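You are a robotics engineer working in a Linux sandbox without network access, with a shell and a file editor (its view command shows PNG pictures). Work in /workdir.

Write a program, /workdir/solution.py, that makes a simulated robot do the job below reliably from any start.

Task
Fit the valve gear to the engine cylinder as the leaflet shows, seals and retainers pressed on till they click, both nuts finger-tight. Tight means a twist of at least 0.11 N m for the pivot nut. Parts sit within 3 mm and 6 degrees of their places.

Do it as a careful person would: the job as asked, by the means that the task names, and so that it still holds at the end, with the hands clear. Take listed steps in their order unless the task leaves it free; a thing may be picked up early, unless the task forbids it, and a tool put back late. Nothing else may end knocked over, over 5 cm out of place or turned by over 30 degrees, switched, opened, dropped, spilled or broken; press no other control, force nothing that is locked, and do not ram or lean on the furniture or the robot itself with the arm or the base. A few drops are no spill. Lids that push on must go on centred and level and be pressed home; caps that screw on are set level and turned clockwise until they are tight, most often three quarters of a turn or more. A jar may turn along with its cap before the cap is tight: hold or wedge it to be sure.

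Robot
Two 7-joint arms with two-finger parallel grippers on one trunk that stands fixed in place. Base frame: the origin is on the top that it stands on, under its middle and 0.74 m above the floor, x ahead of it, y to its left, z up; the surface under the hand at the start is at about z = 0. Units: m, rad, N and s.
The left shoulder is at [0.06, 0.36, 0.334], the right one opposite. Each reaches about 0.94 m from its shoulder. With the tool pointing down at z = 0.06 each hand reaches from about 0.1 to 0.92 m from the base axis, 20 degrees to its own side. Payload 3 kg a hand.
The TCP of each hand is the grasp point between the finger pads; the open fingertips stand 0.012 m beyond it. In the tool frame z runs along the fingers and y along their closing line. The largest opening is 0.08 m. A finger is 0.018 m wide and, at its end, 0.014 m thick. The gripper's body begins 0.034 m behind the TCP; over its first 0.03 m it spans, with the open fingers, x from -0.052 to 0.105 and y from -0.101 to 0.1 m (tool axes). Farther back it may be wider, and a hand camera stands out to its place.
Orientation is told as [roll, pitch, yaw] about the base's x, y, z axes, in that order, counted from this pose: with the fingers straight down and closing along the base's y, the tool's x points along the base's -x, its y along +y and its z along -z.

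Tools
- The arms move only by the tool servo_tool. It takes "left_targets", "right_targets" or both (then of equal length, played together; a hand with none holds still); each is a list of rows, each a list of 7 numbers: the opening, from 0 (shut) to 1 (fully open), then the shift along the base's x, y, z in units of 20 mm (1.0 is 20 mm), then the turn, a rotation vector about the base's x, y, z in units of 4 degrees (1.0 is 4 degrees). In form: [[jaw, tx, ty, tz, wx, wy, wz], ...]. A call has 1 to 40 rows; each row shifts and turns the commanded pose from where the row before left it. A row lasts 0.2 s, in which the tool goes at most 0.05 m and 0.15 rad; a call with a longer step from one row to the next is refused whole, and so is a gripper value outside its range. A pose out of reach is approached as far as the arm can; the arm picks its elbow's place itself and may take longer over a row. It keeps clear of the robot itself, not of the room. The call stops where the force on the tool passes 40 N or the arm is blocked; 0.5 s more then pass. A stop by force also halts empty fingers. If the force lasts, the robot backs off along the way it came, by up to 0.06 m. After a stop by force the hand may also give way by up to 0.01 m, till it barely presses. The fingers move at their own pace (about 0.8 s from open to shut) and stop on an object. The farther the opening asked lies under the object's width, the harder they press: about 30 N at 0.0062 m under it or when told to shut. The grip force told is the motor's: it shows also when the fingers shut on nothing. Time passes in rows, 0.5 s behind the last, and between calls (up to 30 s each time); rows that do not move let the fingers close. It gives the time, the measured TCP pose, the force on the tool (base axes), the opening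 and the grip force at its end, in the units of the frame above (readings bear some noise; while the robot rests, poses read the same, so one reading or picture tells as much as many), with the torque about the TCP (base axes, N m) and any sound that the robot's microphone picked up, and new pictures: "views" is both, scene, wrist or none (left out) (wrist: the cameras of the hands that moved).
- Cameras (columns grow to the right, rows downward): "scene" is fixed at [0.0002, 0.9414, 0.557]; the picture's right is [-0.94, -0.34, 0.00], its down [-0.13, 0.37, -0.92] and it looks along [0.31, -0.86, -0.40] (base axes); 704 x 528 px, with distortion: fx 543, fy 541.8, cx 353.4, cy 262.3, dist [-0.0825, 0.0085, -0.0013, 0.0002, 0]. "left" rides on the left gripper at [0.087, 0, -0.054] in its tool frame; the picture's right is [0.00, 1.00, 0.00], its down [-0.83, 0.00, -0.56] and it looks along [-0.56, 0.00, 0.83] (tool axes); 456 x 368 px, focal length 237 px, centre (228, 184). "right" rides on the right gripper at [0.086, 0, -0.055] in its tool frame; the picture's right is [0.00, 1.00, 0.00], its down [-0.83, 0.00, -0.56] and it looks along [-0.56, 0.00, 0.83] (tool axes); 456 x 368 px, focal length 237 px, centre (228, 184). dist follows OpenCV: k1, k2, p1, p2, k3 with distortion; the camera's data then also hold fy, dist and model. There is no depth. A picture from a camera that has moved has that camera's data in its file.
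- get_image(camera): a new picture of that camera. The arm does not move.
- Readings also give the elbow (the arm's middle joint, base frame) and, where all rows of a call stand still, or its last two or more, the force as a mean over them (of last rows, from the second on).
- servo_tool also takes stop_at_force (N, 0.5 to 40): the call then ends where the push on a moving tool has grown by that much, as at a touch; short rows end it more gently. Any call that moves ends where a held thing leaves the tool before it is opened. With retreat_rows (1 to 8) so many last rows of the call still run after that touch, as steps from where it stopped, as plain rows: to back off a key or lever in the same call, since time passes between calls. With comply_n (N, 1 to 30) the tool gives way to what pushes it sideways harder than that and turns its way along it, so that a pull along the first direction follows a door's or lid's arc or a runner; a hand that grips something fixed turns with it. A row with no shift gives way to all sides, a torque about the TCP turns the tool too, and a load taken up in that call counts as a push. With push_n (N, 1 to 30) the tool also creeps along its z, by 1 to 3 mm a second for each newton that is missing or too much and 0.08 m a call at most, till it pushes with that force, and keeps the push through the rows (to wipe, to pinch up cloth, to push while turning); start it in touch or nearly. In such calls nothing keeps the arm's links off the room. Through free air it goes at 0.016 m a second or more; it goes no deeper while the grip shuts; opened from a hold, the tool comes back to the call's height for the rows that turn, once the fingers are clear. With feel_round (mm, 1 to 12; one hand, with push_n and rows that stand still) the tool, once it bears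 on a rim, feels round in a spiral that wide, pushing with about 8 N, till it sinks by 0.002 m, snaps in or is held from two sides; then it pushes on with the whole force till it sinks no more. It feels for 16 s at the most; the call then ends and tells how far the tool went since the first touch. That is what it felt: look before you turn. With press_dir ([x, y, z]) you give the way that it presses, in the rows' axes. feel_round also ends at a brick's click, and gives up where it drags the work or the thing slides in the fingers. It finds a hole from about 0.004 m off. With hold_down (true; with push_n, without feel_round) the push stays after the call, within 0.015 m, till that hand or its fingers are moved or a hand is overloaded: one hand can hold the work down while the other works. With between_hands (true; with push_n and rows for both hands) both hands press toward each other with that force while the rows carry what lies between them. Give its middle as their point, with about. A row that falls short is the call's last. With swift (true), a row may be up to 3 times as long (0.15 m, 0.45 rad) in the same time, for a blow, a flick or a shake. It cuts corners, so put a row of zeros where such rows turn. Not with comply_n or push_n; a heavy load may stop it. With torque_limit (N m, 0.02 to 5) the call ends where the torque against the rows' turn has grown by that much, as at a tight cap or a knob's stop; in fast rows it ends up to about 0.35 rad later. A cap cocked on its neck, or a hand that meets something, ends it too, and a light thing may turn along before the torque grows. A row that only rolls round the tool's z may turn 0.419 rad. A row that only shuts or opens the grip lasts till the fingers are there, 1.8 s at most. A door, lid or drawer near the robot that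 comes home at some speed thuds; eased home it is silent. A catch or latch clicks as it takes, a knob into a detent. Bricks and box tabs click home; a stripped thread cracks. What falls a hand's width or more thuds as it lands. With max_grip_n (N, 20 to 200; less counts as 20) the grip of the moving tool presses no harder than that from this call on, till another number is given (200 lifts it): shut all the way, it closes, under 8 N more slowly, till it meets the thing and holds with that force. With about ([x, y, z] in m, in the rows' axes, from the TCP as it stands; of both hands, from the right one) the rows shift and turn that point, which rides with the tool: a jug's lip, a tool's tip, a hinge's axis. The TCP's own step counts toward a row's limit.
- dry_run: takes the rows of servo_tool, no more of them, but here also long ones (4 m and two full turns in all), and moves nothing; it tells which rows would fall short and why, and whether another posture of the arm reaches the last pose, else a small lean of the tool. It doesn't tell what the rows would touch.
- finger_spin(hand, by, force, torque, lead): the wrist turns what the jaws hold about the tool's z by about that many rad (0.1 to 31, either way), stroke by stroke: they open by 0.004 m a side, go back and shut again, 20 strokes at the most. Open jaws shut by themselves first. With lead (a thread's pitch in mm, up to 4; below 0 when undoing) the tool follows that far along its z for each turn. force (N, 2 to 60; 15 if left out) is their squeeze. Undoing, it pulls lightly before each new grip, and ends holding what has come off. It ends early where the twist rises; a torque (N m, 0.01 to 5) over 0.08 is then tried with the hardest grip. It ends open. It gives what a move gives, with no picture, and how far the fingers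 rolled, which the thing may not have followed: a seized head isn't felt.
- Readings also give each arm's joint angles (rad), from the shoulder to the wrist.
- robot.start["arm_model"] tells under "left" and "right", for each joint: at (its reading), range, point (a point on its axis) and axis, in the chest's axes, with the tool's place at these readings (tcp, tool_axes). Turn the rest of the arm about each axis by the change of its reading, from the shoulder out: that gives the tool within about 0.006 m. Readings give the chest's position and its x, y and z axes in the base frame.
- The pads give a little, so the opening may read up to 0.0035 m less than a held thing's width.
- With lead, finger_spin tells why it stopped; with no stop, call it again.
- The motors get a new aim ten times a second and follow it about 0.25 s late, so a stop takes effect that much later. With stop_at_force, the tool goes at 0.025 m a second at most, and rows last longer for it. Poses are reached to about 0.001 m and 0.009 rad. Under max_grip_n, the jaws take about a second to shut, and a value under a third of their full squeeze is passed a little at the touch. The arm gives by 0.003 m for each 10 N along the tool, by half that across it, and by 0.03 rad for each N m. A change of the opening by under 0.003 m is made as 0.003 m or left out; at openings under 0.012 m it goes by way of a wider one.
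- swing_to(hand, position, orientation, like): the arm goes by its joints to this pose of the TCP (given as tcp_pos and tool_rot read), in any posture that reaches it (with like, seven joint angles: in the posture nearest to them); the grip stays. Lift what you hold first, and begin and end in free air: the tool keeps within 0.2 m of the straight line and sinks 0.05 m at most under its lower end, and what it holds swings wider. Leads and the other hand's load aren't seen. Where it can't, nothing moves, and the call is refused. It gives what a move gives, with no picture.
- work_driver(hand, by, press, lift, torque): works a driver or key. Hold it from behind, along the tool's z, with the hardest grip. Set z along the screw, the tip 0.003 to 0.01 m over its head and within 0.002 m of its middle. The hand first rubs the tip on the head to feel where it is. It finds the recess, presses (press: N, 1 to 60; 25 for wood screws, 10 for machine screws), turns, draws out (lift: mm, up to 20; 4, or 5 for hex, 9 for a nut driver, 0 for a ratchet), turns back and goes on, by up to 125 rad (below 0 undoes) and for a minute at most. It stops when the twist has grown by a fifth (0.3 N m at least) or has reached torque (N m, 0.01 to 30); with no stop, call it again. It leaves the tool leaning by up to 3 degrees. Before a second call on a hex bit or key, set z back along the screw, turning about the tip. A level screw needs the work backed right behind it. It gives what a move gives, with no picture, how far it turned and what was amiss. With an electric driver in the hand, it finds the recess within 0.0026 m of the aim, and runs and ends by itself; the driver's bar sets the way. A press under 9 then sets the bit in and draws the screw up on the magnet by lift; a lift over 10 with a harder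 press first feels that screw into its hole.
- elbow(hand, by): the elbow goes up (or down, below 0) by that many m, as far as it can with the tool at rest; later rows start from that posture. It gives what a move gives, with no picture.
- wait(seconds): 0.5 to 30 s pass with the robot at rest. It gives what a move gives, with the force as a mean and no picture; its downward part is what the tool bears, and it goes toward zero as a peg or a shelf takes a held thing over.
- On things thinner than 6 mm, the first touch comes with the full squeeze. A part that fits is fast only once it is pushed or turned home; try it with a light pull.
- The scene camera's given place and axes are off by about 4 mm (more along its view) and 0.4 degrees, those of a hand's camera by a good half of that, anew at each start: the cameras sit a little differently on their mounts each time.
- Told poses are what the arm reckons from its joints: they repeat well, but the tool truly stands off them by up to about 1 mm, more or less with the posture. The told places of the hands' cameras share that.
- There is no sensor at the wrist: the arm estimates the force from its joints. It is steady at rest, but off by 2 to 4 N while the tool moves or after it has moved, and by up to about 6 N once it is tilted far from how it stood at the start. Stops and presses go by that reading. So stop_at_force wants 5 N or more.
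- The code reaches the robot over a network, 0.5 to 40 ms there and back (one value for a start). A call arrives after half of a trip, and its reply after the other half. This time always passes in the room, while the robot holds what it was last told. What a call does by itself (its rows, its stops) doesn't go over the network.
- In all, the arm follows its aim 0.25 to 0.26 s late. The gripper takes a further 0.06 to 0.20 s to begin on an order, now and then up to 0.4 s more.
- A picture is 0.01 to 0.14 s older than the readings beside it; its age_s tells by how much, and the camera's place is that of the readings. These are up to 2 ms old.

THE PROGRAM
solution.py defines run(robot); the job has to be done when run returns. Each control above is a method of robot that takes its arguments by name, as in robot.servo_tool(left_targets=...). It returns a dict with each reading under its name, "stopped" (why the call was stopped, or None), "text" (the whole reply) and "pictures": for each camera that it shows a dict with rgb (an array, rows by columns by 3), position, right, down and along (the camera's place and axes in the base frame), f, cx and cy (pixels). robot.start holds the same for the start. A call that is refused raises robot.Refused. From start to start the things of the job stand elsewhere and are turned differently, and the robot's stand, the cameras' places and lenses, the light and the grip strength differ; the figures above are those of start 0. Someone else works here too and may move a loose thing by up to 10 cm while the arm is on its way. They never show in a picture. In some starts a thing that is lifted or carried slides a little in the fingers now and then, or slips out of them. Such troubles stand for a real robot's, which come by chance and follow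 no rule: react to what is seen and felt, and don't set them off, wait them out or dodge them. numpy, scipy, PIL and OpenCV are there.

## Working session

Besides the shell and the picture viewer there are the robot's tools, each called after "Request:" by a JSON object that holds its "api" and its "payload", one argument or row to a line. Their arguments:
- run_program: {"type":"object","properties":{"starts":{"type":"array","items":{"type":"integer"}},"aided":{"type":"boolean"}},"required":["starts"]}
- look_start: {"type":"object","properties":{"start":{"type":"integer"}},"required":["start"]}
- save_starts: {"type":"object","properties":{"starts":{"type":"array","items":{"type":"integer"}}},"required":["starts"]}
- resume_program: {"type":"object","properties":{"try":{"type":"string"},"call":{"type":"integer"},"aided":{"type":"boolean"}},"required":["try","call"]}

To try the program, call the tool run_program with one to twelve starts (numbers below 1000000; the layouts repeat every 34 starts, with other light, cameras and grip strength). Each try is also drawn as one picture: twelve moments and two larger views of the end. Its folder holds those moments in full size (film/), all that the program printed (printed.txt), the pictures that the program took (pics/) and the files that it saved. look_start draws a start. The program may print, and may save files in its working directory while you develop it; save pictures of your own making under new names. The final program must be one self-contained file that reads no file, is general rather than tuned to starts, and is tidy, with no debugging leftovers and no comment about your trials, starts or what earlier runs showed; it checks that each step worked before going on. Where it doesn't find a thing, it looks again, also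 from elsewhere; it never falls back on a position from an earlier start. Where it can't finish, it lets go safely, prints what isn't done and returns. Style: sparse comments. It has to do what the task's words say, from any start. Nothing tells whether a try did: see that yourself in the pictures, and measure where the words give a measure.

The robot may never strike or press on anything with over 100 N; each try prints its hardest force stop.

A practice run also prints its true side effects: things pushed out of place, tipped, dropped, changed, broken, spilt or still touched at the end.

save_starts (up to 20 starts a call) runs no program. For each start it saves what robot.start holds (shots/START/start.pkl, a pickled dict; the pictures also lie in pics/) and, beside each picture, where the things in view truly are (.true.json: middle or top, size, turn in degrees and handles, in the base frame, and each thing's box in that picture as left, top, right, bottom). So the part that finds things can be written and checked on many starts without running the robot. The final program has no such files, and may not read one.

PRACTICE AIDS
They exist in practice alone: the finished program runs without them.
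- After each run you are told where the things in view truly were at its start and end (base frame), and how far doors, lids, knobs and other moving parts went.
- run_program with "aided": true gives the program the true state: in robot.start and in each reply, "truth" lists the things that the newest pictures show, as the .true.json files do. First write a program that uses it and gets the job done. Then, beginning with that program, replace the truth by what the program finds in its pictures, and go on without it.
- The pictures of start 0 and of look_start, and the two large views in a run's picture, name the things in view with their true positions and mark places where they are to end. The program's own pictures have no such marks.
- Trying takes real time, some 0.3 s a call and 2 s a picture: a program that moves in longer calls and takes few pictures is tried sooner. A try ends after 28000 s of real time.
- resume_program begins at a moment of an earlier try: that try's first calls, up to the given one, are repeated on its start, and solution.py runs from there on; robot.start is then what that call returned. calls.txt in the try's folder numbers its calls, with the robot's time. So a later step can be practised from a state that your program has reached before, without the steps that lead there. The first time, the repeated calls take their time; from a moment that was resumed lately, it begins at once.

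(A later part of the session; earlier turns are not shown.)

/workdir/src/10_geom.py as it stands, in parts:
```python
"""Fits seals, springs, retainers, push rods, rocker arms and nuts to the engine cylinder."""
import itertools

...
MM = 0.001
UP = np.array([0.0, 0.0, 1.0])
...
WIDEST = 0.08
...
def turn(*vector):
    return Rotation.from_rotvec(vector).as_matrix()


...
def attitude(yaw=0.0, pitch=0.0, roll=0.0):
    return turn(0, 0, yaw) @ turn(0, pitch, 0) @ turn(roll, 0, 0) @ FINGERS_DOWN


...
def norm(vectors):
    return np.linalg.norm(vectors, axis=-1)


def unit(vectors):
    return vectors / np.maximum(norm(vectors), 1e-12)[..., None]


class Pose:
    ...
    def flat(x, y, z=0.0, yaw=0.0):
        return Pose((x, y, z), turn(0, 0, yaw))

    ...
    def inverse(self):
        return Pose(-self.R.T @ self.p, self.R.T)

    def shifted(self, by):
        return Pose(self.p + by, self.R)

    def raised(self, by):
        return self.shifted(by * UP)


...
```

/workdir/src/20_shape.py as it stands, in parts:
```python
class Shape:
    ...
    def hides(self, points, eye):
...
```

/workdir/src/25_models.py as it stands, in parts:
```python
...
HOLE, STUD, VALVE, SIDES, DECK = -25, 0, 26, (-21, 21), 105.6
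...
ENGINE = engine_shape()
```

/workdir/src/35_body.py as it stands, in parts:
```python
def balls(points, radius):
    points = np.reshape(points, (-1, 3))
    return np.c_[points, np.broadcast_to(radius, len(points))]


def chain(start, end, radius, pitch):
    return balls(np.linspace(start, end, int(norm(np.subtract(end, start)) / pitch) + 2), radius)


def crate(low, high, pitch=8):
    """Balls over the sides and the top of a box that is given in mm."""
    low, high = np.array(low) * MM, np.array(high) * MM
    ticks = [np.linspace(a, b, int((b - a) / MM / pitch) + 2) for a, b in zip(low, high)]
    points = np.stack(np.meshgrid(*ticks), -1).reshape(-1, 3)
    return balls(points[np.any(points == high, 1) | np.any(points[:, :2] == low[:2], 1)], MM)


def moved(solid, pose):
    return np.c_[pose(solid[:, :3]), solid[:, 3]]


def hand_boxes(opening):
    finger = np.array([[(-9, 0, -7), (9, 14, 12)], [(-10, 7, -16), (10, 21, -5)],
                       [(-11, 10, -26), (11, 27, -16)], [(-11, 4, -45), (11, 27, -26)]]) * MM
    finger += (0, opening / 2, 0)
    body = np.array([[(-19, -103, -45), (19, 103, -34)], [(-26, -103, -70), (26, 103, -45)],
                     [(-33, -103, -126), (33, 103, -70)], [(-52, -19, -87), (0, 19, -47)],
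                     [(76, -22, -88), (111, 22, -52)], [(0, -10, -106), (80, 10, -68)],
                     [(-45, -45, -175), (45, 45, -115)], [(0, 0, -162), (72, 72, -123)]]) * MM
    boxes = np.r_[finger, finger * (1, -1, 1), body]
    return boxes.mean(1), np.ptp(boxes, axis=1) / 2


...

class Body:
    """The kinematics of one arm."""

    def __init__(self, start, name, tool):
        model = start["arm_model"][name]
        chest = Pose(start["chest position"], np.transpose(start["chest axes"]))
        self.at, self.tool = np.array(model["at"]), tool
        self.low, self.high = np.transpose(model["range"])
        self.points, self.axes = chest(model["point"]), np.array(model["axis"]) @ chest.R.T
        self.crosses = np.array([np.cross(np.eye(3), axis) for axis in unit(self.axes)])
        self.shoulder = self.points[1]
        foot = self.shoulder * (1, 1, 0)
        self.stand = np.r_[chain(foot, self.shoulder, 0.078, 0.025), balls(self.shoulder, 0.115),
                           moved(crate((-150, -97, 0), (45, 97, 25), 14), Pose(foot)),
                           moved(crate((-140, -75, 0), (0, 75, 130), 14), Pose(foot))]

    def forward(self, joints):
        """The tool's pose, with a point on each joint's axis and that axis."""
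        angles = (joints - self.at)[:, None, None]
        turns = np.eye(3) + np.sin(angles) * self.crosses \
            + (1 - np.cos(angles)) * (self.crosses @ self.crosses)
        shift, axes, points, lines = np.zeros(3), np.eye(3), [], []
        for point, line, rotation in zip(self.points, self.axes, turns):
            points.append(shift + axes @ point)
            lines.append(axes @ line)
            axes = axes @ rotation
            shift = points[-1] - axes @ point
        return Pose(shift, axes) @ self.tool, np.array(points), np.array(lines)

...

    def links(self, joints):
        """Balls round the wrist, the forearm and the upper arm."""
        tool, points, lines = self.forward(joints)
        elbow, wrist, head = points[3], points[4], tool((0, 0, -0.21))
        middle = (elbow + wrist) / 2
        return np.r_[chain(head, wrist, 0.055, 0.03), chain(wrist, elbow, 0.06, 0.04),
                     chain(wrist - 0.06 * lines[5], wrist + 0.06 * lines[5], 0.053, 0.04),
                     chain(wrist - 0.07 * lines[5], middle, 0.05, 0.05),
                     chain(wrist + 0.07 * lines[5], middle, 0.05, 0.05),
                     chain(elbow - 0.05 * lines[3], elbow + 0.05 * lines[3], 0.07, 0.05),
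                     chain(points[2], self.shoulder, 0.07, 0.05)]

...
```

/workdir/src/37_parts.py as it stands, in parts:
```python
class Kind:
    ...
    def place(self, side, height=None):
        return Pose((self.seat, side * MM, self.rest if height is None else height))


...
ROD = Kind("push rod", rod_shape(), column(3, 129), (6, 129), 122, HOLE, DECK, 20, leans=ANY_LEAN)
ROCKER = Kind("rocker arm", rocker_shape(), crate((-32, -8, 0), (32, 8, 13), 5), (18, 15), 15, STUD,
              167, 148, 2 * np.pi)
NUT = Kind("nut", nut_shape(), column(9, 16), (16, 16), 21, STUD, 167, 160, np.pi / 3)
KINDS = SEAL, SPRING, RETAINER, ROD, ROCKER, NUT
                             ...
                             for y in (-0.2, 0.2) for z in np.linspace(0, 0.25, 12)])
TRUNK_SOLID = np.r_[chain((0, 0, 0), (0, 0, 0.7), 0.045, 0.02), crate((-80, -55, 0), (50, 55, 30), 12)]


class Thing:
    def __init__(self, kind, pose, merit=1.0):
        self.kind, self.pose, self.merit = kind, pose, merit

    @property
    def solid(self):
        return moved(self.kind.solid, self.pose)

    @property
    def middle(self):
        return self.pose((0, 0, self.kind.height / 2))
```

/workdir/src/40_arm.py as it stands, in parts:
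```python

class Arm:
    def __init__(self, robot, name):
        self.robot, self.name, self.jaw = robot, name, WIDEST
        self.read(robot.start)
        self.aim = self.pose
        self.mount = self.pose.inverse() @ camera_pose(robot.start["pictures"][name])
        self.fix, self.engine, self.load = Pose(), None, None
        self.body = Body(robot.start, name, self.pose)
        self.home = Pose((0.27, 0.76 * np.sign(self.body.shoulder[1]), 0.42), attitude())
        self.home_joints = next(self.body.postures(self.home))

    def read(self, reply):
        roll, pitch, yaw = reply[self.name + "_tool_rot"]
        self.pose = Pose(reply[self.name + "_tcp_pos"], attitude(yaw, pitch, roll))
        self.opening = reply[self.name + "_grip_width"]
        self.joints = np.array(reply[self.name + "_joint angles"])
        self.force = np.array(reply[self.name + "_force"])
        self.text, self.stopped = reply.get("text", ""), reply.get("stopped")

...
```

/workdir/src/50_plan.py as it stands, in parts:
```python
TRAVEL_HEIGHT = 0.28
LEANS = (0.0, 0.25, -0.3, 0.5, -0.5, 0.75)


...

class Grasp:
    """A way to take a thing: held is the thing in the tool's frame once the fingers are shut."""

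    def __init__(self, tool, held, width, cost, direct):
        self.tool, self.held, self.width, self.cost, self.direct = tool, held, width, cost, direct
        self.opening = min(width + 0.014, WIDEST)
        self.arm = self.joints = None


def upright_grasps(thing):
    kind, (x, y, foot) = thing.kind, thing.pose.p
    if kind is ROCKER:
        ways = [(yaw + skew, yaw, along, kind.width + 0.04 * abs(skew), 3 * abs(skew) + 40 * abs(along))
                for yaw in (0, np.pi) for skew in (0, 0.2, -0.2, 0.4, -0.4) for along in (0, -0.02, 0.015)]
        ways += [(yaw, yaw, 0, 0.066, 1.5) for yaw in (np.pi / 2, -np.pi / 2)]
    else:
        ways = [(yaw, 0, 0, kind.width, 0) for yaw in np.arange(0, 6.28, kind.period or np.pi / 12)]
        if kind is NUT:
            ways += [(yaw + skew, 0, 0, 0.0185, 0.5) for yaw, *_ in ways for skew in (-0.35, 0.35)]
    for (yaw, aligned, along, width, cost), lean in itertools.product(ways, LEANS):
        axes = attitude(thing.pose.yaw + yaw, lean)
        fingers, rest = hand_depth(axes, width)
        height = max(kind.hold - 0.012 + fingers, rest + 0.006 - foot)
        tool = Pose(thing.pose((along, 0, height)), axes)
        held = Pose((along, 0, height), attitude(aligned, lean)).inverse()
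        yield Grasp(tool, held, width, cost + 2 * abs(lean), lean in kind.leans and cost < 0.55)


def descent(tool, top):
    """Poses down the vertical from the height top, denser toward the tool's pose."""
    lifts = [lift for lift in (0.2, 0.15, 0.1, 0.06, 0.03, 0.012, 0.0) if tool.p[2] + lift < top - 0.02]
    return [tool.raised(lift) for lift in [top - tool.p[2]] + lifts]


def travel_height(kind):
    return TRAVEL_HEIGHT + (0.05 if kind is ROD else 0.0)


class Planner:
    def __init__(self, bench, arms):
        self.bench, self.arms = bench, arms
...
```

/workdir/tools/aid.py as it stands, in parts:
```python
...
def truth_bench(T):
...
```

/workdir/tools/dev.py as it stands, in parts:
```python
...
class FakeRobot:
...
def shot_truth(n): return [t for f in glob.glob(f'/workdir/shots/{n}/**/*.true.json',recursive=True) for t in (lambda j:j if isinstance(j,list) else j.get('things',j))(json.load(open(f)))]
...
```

View /workdir/v/a.png

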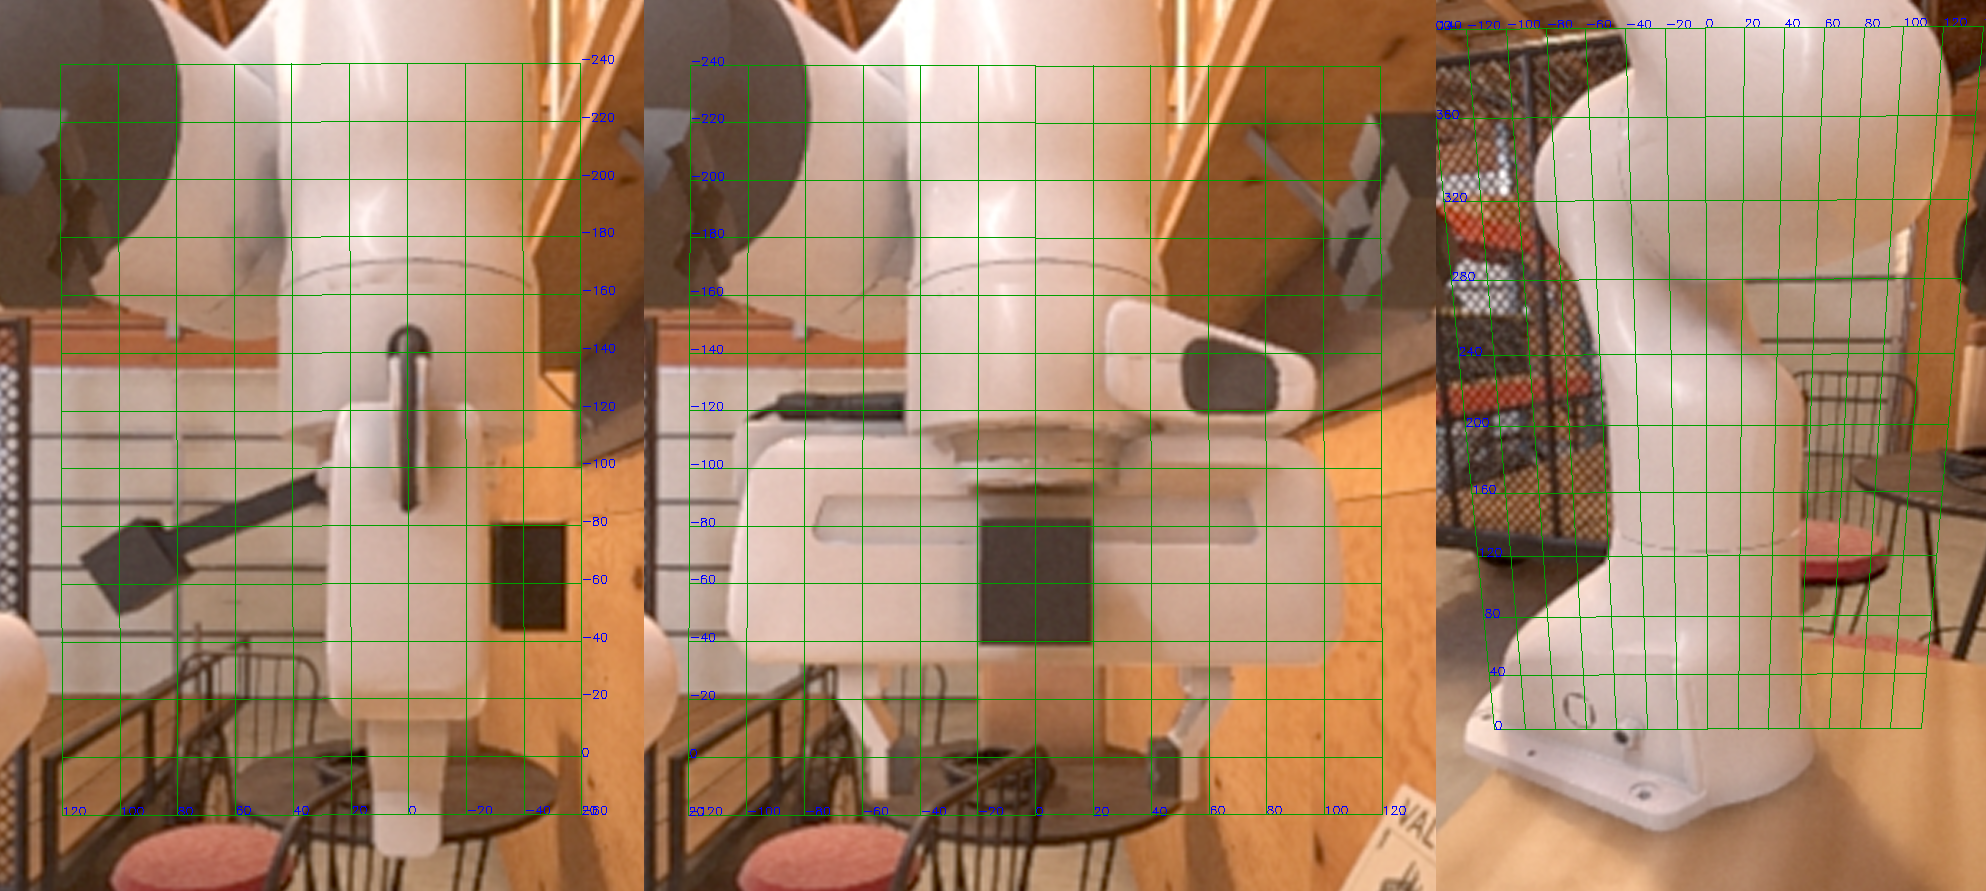

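View /workdir/v/b.png

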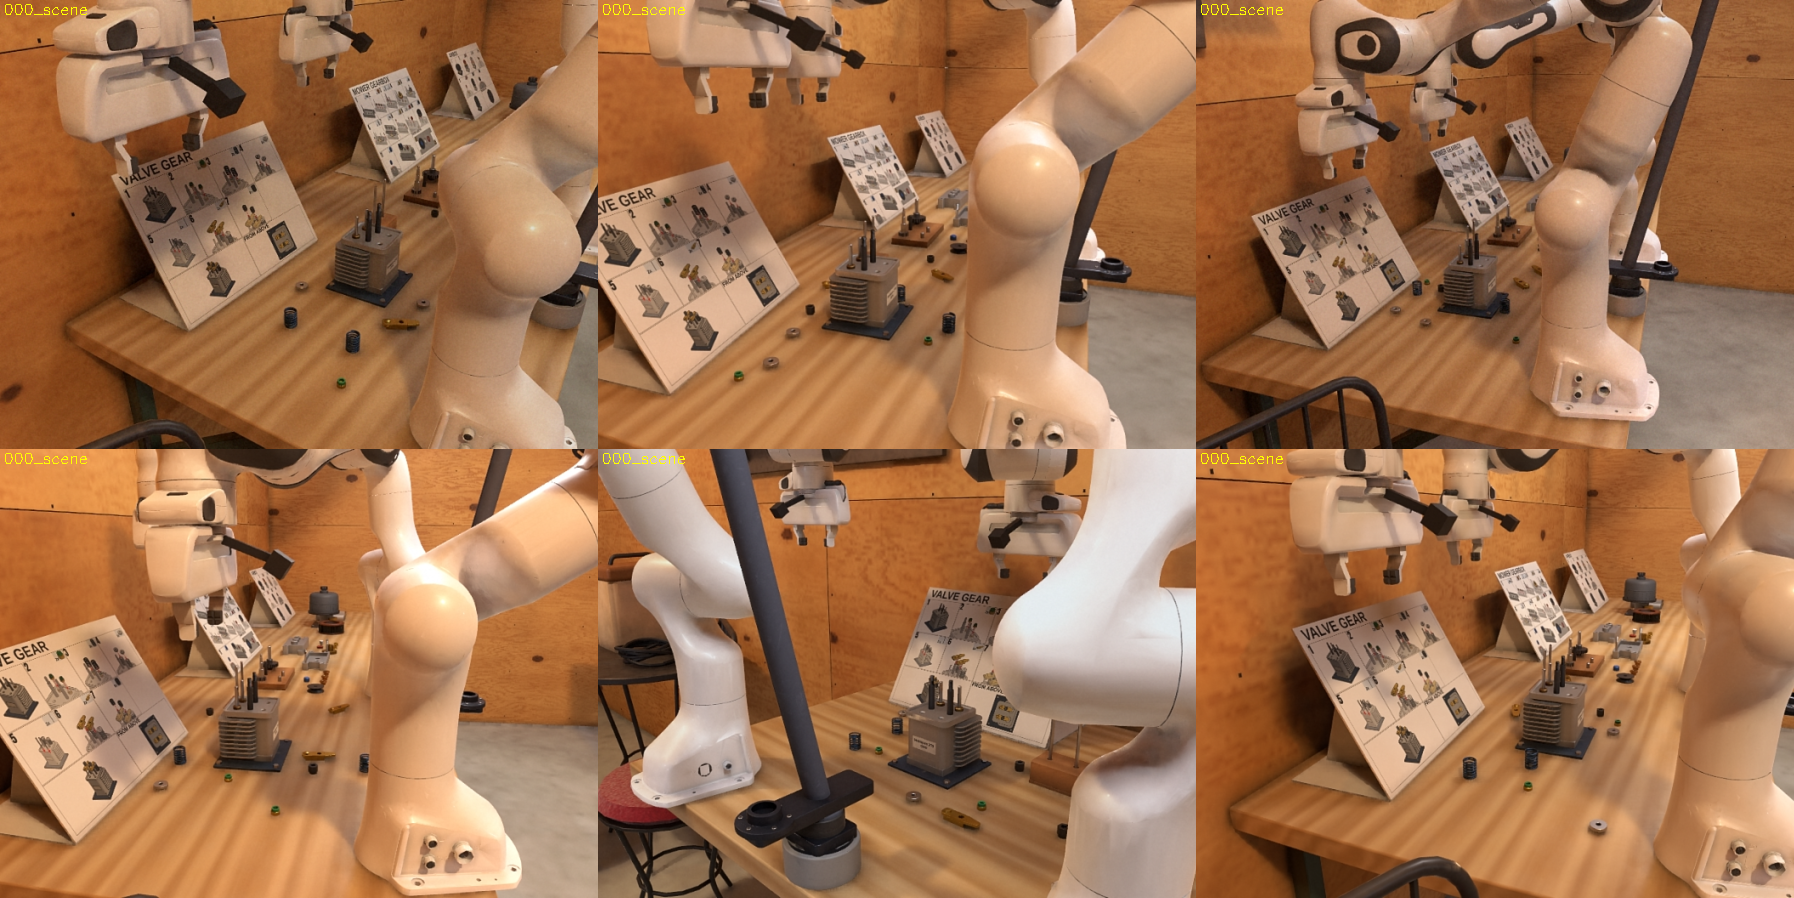

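```bash
cd /workdir && python3 - <<'E'
p='src/35_body.py'; s=open(p).read()
a=s.index("def hand_boxes"); b=s.index("class Body")
s=s[:a]+'''# Rounded boxes in the tool's frame (mm): the core's low corner, its high corner and the rounding.
FINGER_BOXES = np.array([(-8, 1, -6, 8, 13, 11, 1), (-8, 9, -14, 8, 19, -6, 2),
                         (-9, 12, -24, 9, 25, -16, 2), (-9, 6, -40, 9, 25, -27, 2)]) * MM
HAND_BOXES = np.array([(-14, -98, -107, 14, 98, -38, 5), (-17, 0, -107, 17, 92, -75, 5),
                       (-20, -50, -107, 20, 50, -66, 6), (-51, -17, -80, 0, 17, -46, 1),
                       (94, 0, -66, 94, 0, -66, 18.5), (55, 0, -82, 78, 0, -76, 7),
                       (25, 0, -93, 55, 0, -86, 7), (0, 0, -260, 0, 0, -125, 44),
                       (-16, 0, -146, 16, 82, -130, 12)]) * MM


@functools.lru_cache(64)
def hand_boxes(opening):
    finger = FINGER_BOXES + np.array([0, 1, 0, 0, 1, 0, 0]) * opening / 2
    boxes = np.r_[finger, finger * (1, -1, 1, 1, -1, 1, 1), HAND_BOXES]
    return (boxes[:, :3] + boxes[:, 3:6]) / 2, np.abs(boxes[:, 3:6] - boxes[:, :3]) / 2, boxes[:, 6]


def hand_gap(tool, opening, solid):
    """The least distance from a hand to the balls, up to 0.03 m."""
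    local = (solid[:, :3] - tool.p) @ tool.R
    near = np.all(np.abs(local - (0.03, 0, -0.145)) < (0.115, 0.135, 0.19) + solid[:, 3:], 1)
    middles, halves, rounding = hand_boxes(opening)
    beyond = np.maximum(np.abs(local[near, None] - middles) - halves, 0)
    gaps = np.sqrt(np.einsum("ijk,ijk->ij", beyond, beyond)) - rounding - solid[near, 3:]
    return gaps.min(initial=0.03)


def hand_depth(axes, opening):
    """How far the fingers, and how far the rest of the hand, reach down below the TCP."""
    middles, halves, rounding = hand_boxes(opening)
    depths = halves @ np.abs(axes[2]) - middles @ axes[2] + rounding
    return depths[:8].max(), depths[8:].max()


'''+s[b:]
a=s.index("        self.stand = "); b=s.index("    def forward")
s=s[:a]+'''        self.stand = np.r_[chain(foot, foot + 0.26 * UP, 0.058, 0.015), balls(foot, 0.072),
                           moved(crate((-155, -96, 0), (15, 96, 16), 12), Pose(foot)),
                           moved(crate((-135, -66, 0), (0, 66, 95), 12), Pose(foot))]

'''+s[b:]
a=s.index("    def links(self"); 
s=s[:a]+'''    def forearm(self, points, lines):
        wrist, back, side = points[4], lines[4], lines[5]
        return np.r_[chain(wrist - 0.005 * side, wrist + 0.075 * side, 0.053, 0.025),
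                     chain(wrist, points[6] + 0.107 * unit(np.cross(side, wrist - points[6])) * 0, 0.0, 9),
                     chain(wrist + 0.075 * side, wrist + 0.06 * side + 0.2 * back, 0.04, 0.03),
                     chain(wrist, wrist + 0.2 * back, 0.045, 0.03),
                     chain(wrist + 0.2 * back, wrist + 0.31 * back, 0.06, 0.03),
                     chain(points[3] - 0.06 * lines[3], points[3] + 0.06 * lines[3], 0.062, 0.03)]

    def upper_arm(self, points, lines):
        return np.r_[chain(points[1] - 0.07 * lines[1], points[1] + 0.07 * lines[1], 0.06, 0.025),
                     chain(points[1], points[2], 0.062, 0.03)]

    def solid(self, joints):
        tool, points, lines = self.forward(joints)
        hand = np.r_[chain((0, -0.075, -0.075), (0, 0.075, -0.075), 0.06, 0.035),
                     balls([(0.09, 0, -0.07), (0, -0.04, -0.01), (0, 0.04, -0.01)], 0.035),
                     chain((0, 0, -0.15), (0, 0, -0.26), 0.055, 0.04)]
        return np.r_[self.stand, self.upper_arm(points, lines), self.forearm(points, lines),
                     moved(hand, tool)]

    def links_gap(self, joints, solid):
        """The least distance from the forearm to the balls, or from the hand to the shoulder."""
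        tool, points, lines = self.forward(joints)
        links = self.forearm(points, lines)
        solid = solid[solid[:, 2] + solid[:, 3] > np.min(links[:, 2] - links[:, 3]) - 0.03]
        gaps = cdist(links[:, :3], solid[:, :3]) - links[:, 3:] - solid[:, 3]
        return gaps.min(initial=hand_gap(tool, WIDEST, self.upper_arm(points, lines)))
'''
s=s.replace("                     chain(wrist, points[6] + 0.107 * unit(np.cross(side, wrist - points[6])) * 0, 0.0, 9),\n","")
open(p,'w').write(s)
p='src/10_geom.py'; s=open(p).read(); s=s.replace("import itertools","import functools\nimport itertools"); open(p,'w').write(s)
p='src/37_parts.py'; s=open(p).read()
a=s.index("TRUNK_SOLID ="); b=s.index("\n\n\nclass Thing")
s=s[:a]+'''TRUNK_SOLID = np.r_[chain((0, 0, 0), (0, 0, 0.04), 0.047, 0.01), crate((-90, -28, 60), (62, 28, 95), 10),
                    chain((0, 0, 0.09), (-0.05, 0, 0.7), 0.03, 0.02)]'''+s[b:]
open(p,'w').write(s)
p='src/40_arm.py'; s=open(p).read()
a=s.index("        self.home = "); b=s.index("\n    def read")
s=s[:a]+'''        self.home = self.body.forward(HOME)[0]
        self.parked = self.body.solid(HOME)
'''+s[b:]
s=s.replace("\n\nclass Arm:","\n\n# Folded out to the arm's own side, with the shoulder's bulge turned away from the work.\nHOME = np.array([0.8, 0.0, -1.9, 1.9, 0.0, 1.24, -0.8])\n\n\nclass Arm:",1)
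open(p,'w').write(s)
p='src/50_plan.py'; s=open(p).read()
a=s.index("class Grasp")
s=s[:a]+'''class Grasp:
    """A way to take a thing; held is the thing in the tool's frame once the fingers are shut."""

    def __init__(self, thing, yaw, lean, hold, cost, skew=0.0, offset=(0.0, 0.0), width=None):
        self.width = width or thing.kind.width
        self.opening = round(min(self.width + 0.012 + 2 * abs(offset[1]) + 0.04 * abs(skew), WIDEST), 3)
        axes = attitude(yaw, lean)
        fingers, rest = hand_depth(axes, self.opening)
        height = max(hold - 0.012 + fingers, rest + 0.005 - thing.pose.p[2])
        turned = turn(0, 0, yaw + skew)
        self.tool = thing.pose @ Pose(turned @ (*offset, height), attitude(yaw + skew, lean))
        self.held = Pose((offset[0], 0, height), attitude(0, lean)).inverse()
        if thing.kind is ROCKER:
            self.held = self.held @ Pose.flat(0, 0, 0, -yaw)
        self.cost = cost + 2 * abs(lean) + 3 * abs(skew) + 40 * norm(np.array(offset))
        self.direct, self.arm, self.joints, self.path = False, None, None, None


def plain_grasps(thing):
    """Grasps in which the part can be fitted."""
    kind = thing.kind
    period = np.pi if kind is ROCKER else kind.period or np.pi / 12
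    for yaw, lean in itertools.product(np.arange(0, 6.28, period), kind.leans):
        yield Grasp(thing, yaw, lean, kind.hold, 0.0)


def awkward_grasps(thing, count=2500):
    """Grasps that serve to bring a part out of a tight place."""
    kind, chance = thing.kind, np.random.default_rng(1)
    for _ in range(count):
        yaw, lean, skew = chance.uniform(0, 2 * np.pi), chance.uniform(-0.55, 0.85), 0.0
        along, across = chance.uniform(-1, 1, 2) * (chance.random(2) < 0.6)
        width, reach = kind.width, 0.005
        if kind is ROCKER:
            quarter = chance.integers(4)
            yaw, skew = quarter * np.pi / 2, chance.uniform(-0.5, 0.5) * (0.3 if quarter % 2 else 1)
            width, reach = (0.066, 0.003) if quarter % 2 else (width, 0.022)
        elif kind is NUT:
            width = 0.018
        across *= max(WIDEST - 0.014 - width - 0.04 * abs(skew), 0) / 2
        yield Grasp(thing, yaw, lean, 0.0135 if across else kind.hold, 0.0, skew,
                    (along * reach, across), width)


def descent(tool, top, shift=(0.0, 0.0)):
    """Poses from the height top down to the tool's pose; higher up they stand off by the shift."""
    lifts = [lift for lift in (0.2, 0.14, 0.09, 0.06, 0.035, 0.015, 0.0) if tool.p[2] + lift < top - 0.02]
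    return [tool.shifted(np.r_[np.clip((lift - 0.035) / 0.12, 0, 1) * np.array(shift), lift])
            for lift in [top - tool.p[2]] + lifts]


def travel_height(kind):
    return TRAVEL_HEIGHT + (0.05 if kind is ROD else 0.0)


class Planner:
    def __init__(self, bench, arms):
        self.bench, self.arms = bench, arms

    def other(self, arm):
        return self.arms[1 - self.arms.index(arm)]

    def obstacles(self, arm, but=None):
        return np.r_[self.bench.solid(but), self.other(arm).parked]

    def route(self, arm, poses, opening, solid):
        """The posture to start from and the cost of going through the poses."""
        near_hand, gap = np.r_[solid, arm.body.stand], np.inf
        for pose in poses[::-1]:
            gap = min(gap, hand_gap(pose, opening, near_hand))
            if gap < LEAST_GAP:
                return None, np.inf
        joints, strain = arm.body.route(poses, solid)
        return joints, strain + crowding(gap)

    def fitting(self, arm, kind, side, held):
        """The best turn of a held part on its post, with the posture above it and the cost."""
        solid, options = self.obstacles(arm), []
        for yaw in (0.0,) if kind is ROCKER else (0.0, np.pi):
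            tool = self.bench.engine @ kind.place(side) @ Pose.flat(0, 0, 0, yaw) @ held.inverse()
            joints, cost = arm.body.route(descent(tool, travel_height(kind)), solid)
            if abs(tool.R[2, 0]) > 0.1 and hand_gap(tool, kind.width + 0.005, solid) < 0:
                cost = np.inf
            options.append((yaw, joints, cost + 0.6 * (tool.R[0, 0] > 0)))
        return min(options, key=lambda option: option[2])

    def roomy(self, thing, grasps):
        """The grasps that leave the hand room, each after the least that it can cost."""
        solid = np.vstack([self.bench.solid(thing)] + [arm.body.stand for arm in self.arms])
        solid = solid[norm(solid[:, :3] - thing.middle) < 0.33 + solid[:, 3]]
        options = []
        for grasp in grasps:
            if hand_gap(grasp.tool, grasp.opening, solid[::9]) > LEAST_GAP:
                gap = hand_gap(grasp.tool, grasp.opening, solid)
                if gap > LEAST_GAP:
                    eye = grasp.tool.raised(0.035)(self.arms[0].mount.p)
                    local = self.bench.engine.inverse()
                    grasp.cost += 3 * ENGINE.hides(local([thing.middle]), local(eye))[0]
                    options.append((grasp.cost + crowding(gap) + 0.1 * grasp.tool.R[0, 0], grasp))
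        return sorted(options, key=lambda option: option[0])

    def direct_grasp(self, thing, side, busy):
        """The cheapest grasp in which the arm can go on to fit the part, or None."""
        options = self.roomy(thing, plain_grasps(thing))
        best, least, fittings = None, 3.5, {}
        for arm in sorted(self.arms, key=lambda arm: arm is not busy):
            solid = self.obstacles(arm, thing)
            for bound, grasp in options:
                key = arm.name, *grasp.held.R.round(2).flat
                if key not in fittings:
                    fittings[key] = self.fitting(arm, thing.kind, side, grasp.held)[2]
                extra = fittings[key] + 0.3 * (arm is not busy)
                if bound + extra + 0.3 < least:
                    path = descent(grasp.tool, travel_height(thing.kind))
                    joints, cost = self.route(arm, path, grasp.opening, solid)
                    if grasp.cost + cost + extra < least:
                        best, least = grasp, grasp.cost + cost + extra
                        best.direct, best.arm, best.joints, best.path = True, arm, joints, path
        return best

    def any_grasp(self, thing):
        """The cheapest grasp that gets the part out, or None."""
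        options = self.roomy(thing, itertools.chain(plain_grasps(thing), awkward_grasps(thing)))
        base = min((arm.body.shoulder for arm in self.arms), key=lambda at: norm(at - thing.middle))
        outward = unit((thing.middle - base) * (1, 1, 0))
        shifts = [(0, 0)] + [(0.11 * turn(0, 0, angle) @ outward)[:2] for angle in (0, 0.9, -0.9)]
        solids = {arm: self.obstacles(arm, thing) for arm in self.arms}
        best, least = None, np.inf
        for bound, grasp in options[:30] + options[30::max(1, len(options) // 80)]:
            if bound + 0.5 > least:
                break
            for arm, solid in solids.items():
                if self.route(arm, [grasp.tool], grasp.opening, solid)[0] is None:
                    continue
                for shift in shifts:
                    path = descent(grasp.tool, travel_height(thing.kind), shift)
                    joints, cost = self.route(arm, path, grasp.opening, solid)
                    cost += grasp.cost + 3 * np.hypot(*shift)
                    if cost < least:
                        best, least = grasp, cost
                        best.arm, best.joints, best.path = arm, joints, path
                    if cost < bound + 0.8:
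                        break
        return best
'''
s=s.replace("LEANS = (0.0, 0.25, -0.3, 0.5, -0.5, 0.75)\n","LEAST_GAP = 0.002\n\n\ndef crowding(gap):\n    return 0.02 * (max(0.0, 0.012 - gap) / MM) ** 2\n")
open(p,'w').write(s)
E
cat > tools/plans.py <<'E'
exec(open('/workdir/tools/dev.py').read())
import time
for n in map(int,sys.argv[1:]):
    rb=FakeRobot(n); arms=[Arm(rb,h) for h in('left','right')]
    b=truth_bench(shot_truth(n)); P=Planner(b,arms); s=''; t0=time.time()
    for k in KINDS:
        for side in SIDES:
            todo=[t for t in b.loose if t.kind is k]
            if not todo: continue
            G=[(P.direct_grasp(t,side,arms[1]),t) for t in todo]; G=[g for g in G if g[0]]
            if not G:
                G=[(P.any_grasp(t),t) for t in todo]; G=[g for g in G if g[0]]
            g,th=G[0] if G else (None,todo[0]); rel=np.int32((th.pose.p-b.engine.p)[:2]*1000)
            if g is None: s+=f' !!{k.name}{rel}'
            else:
                gap=min(hand_gap(p,g.opening,np.r_[P.obstacles(g.arm,th),g.arm.body.stand]) for p in g.path)
                if not g.direct or gap<.006: s+=f' {k.name[:4]}{rel}{g.arm.name[0]}{"D" if g.direct else "S"} gap{gap*1000:.0f} p{np.arcsin(g.tool.R[2,0]):.1f} o{g.opening*1000:.0f}'
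            b.loose.remove(th); b.fitted.append((k,side))
    print(n,'%.0fs'%(time.time()-t0),s,flush=True)
print(arms[0].home.p,arms[1].home.p)
E
export OMP_NUM_THREADS=1; python3 tools/plans.py $(seq 0 16) > /tmp/a.txt & python3 tools/plans.py $(seq 17 33) > /tmp/b.txt; wait; cat /tmp/a.txt /tmp/b.txt
```

```text
0 3s  reta[-60  86]rS gap9 p-0.4 o37
1 27s  seal[-75  99]lD gap3 p0.0 o27 seal[-81 193]rS gap22 p0.3 o27 spri[-209  151]rS gap30 p-0.4 o36 reta[-102  248]rS gap14 p0.0 o37 reta[-135   65]rS gap30 p-0.1 o37
2 6s  seal[  5 112]lS gap11 p-0.2 o27 reta[-192  145]rS gap17 p0.2 o37
3 15s  seal[-95 294]rS gap23 p0.0 o27 spri[-69 207]rS gap30 p0.0 o36 rock[-112  106]rS gap11 p0.2 o79
4 10s  !!retainer[-103  -22] nut[-113  -78]rS gap15 p-0.4 o30
5 5s  seal[-67 315]rS gap20 p0.0 o27 rock[136  88]lS gap9 p0.1 o36
6 5s  seal[ 70 107]lS gap10 p0.0 o28 spri[  65 -114]lD gap5 p0.0 o36 spri[   5 -103]lS gap11 p-0.4 o36 rock[109  36]lS gap7 p0.6 o80
7 15s  seal[-129   56]rS gap22 p0.2 o27 spri[-27 -93]lS gap10 p-0.5 o36 spri[-151    2]rS gap30 p0.0 o36 rock[ 121 -115]lS gap10 p0.2 o32 nut[113  19]lS gap8 p-0.1 o30
8 25s  seal[-107  -17]lS gap10 p-0.0 o27 seal[ -35 -103]lS gap11 p-0.1 o50 reta[-123  113]rS gap30 p0.0 o37 reta[-138  319]rS gap16 p0.7 o44 rock[  38 -313]lD gap6 p0.0 o30 rock[  75 -117]lS gap8 p0.0 o37
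9 9s  seal[ -10 -119]lS gap14 p-0.1 o27 spri[-129   95]rS gap30 p0.0 o36 reta[119 -18]lD gap4 p0.0 o37 nut[ 189 -182]lS gap11 p0.1 o30
10 7s  reta[108 -12]lS gap11 p0.6 o37 nut[ -16 -118]lS gap12 p-0.1 o30
11 12s  seal[-145  154]rS gap30 p0.0 o27 spri[151  -7]lS gap12 p0.3 o36 spri[-82  25]lS gap9 p0.5 o36 rock[ -76 -138]lS gap30 p0.0 o78 nut[102 -42]lS gap9 p-0.3 o30
12 8s  seal[-51 144]rS gap9 p0.2 o27
13 8s  spri[-89 144]rS gap30 p0.0 o36 nut[-99 -54]lS gap11 p-0.2 o30
14 10s  seal[ 22 112]rS gap11 p-0.1 o27 nut[-124   61]rS gap11 p0.1 o30
15 20s  seal[-165  136]rS gap30 p0.0 o27 spri[-100   22]lS gap10 p-0.1 o36 reta[-111   80]rS gap14 p-0.1 o37 rock[ -53 -114]lS gap12 p-0.0 o79
16 29s  seal[-104  -15]lS gap9 p0.7 o27 spri[ 32 108]lS gap11 p-0.3 o36 spri[-95 113]rS gap11 p0.3 o36 reta[-35 145]lS gap30 p0.0 o37 reta[109  11]lS gap10 p0.6 o37
[0.31 0.86 0.4 ] [ 0.31 -0.86  0.4 ]
17 7s  spri[-39 265]rS gap23 p0.0 o36 reta[-36 110]rS gap10 p-0.1 o37 reta[94 22]lS gap5 p0.7 o37 nut[-97 -73]rD gap4 p0.0 o28
18 5s  seal[139  61]lD gap5 p0.0 o27 spri[-166   62]rS gap30 p0.0 o36
19 10s  seal[-193  184]rS gap19 p-0.4 o33 reta[-173   37]rS gap30 p0.0 o37 rock[  59 -110]lS gap8 p0.0 o80 nut[-101  -31]lS gap11 p-0.2 o30
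20 16s  spri[-24 360]lS gap30 p0.3 o36 reta[-92 287]rS gap25 p0.0 o37 rock[ -41 -168]rD gap6 p0.0 o30 rock[117   9]lS gap9 p0.6 o78
21 11s  spri[-110  188]rS gap27 p0.0 o36 reta[-118   75]rS gap19 p0.0 o37
22 6s  spri[-53 166]rS gap13 p0.0 o36
23 6s  seal[138 -84]lD gap2 p0.0 o27 reta[-104  211]rS gap14 p-0.3 o37 rock[-196  -89]lS gap10 p0.6 o79 nut[115  26]lD gap2 p0.0 o28
24 5s  reta[98 57]lS gap12 p0.1 o77
25 24s  reta[-83 -93]rS gap17 p-0.5 o37 !!rocker arm[-112   71] nut[-171   99]lS gap20 p0.7 o32
26 17s  seal[-93  37]rS gap11 p0.8 o27 spri[-61 308]lS gap30 p0.0 o37 reta[103  14]lS gap7 p0.6 o37 rock[ 101 -128]lS gap8 p-0.0 o72
27 8s  reta[-98 -66]rD gap6 p0.0 o37 reta[-131  273]rS gap30 p-0.3 o37 rock[121 -98]lS gap12 p0.0 o78
28 7s  reta[-57 260]rS gap30 p0.0 o37 nut[100  23]lS gap8 p0.6 o30
29 6s  seal[-30 121]rS gap12 p-0.0 o34 reta[135  43]lD gap2 p0.0 o37
30 5s  rock[ 222 -143]lD gap4 p0.0 o30
31 21s  seal[-208  110]rS gap19 p0.0 o27 spri[-190   64]rS gap30 p0.0 o36 reta[-197  180]rS gap30 p-0.4 o37 rock[-226  -51]lD gap3 p0.0 o30 rock[-68 114]lS gap13 p0.1 o78
32 17s  spri[-178   61]rS gap30 p0.0 o36 spri[-101   79]rS gap11 p-0.0 o36 reta[-120   30]lS gap19 p0.0 o37 reta[139  20]lS gap11 p0.2 o37 rock[ 207 -203]lS gap6 p0.0 o78
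33 24s  seal[-63 112]lS gap14 p0.0 o27 reta[-141  237]rS gap30 p0.4 o37 rock[123  29]lS gap7 p-0.0 o60 nut[ 259 -123]rS gap9 p-0.5 o30 nut[-101   13]lS gap10 p-0.1 o58
[0.31 0.86 0.4 ] [ 0.31 -0.86  0.4 ]
```

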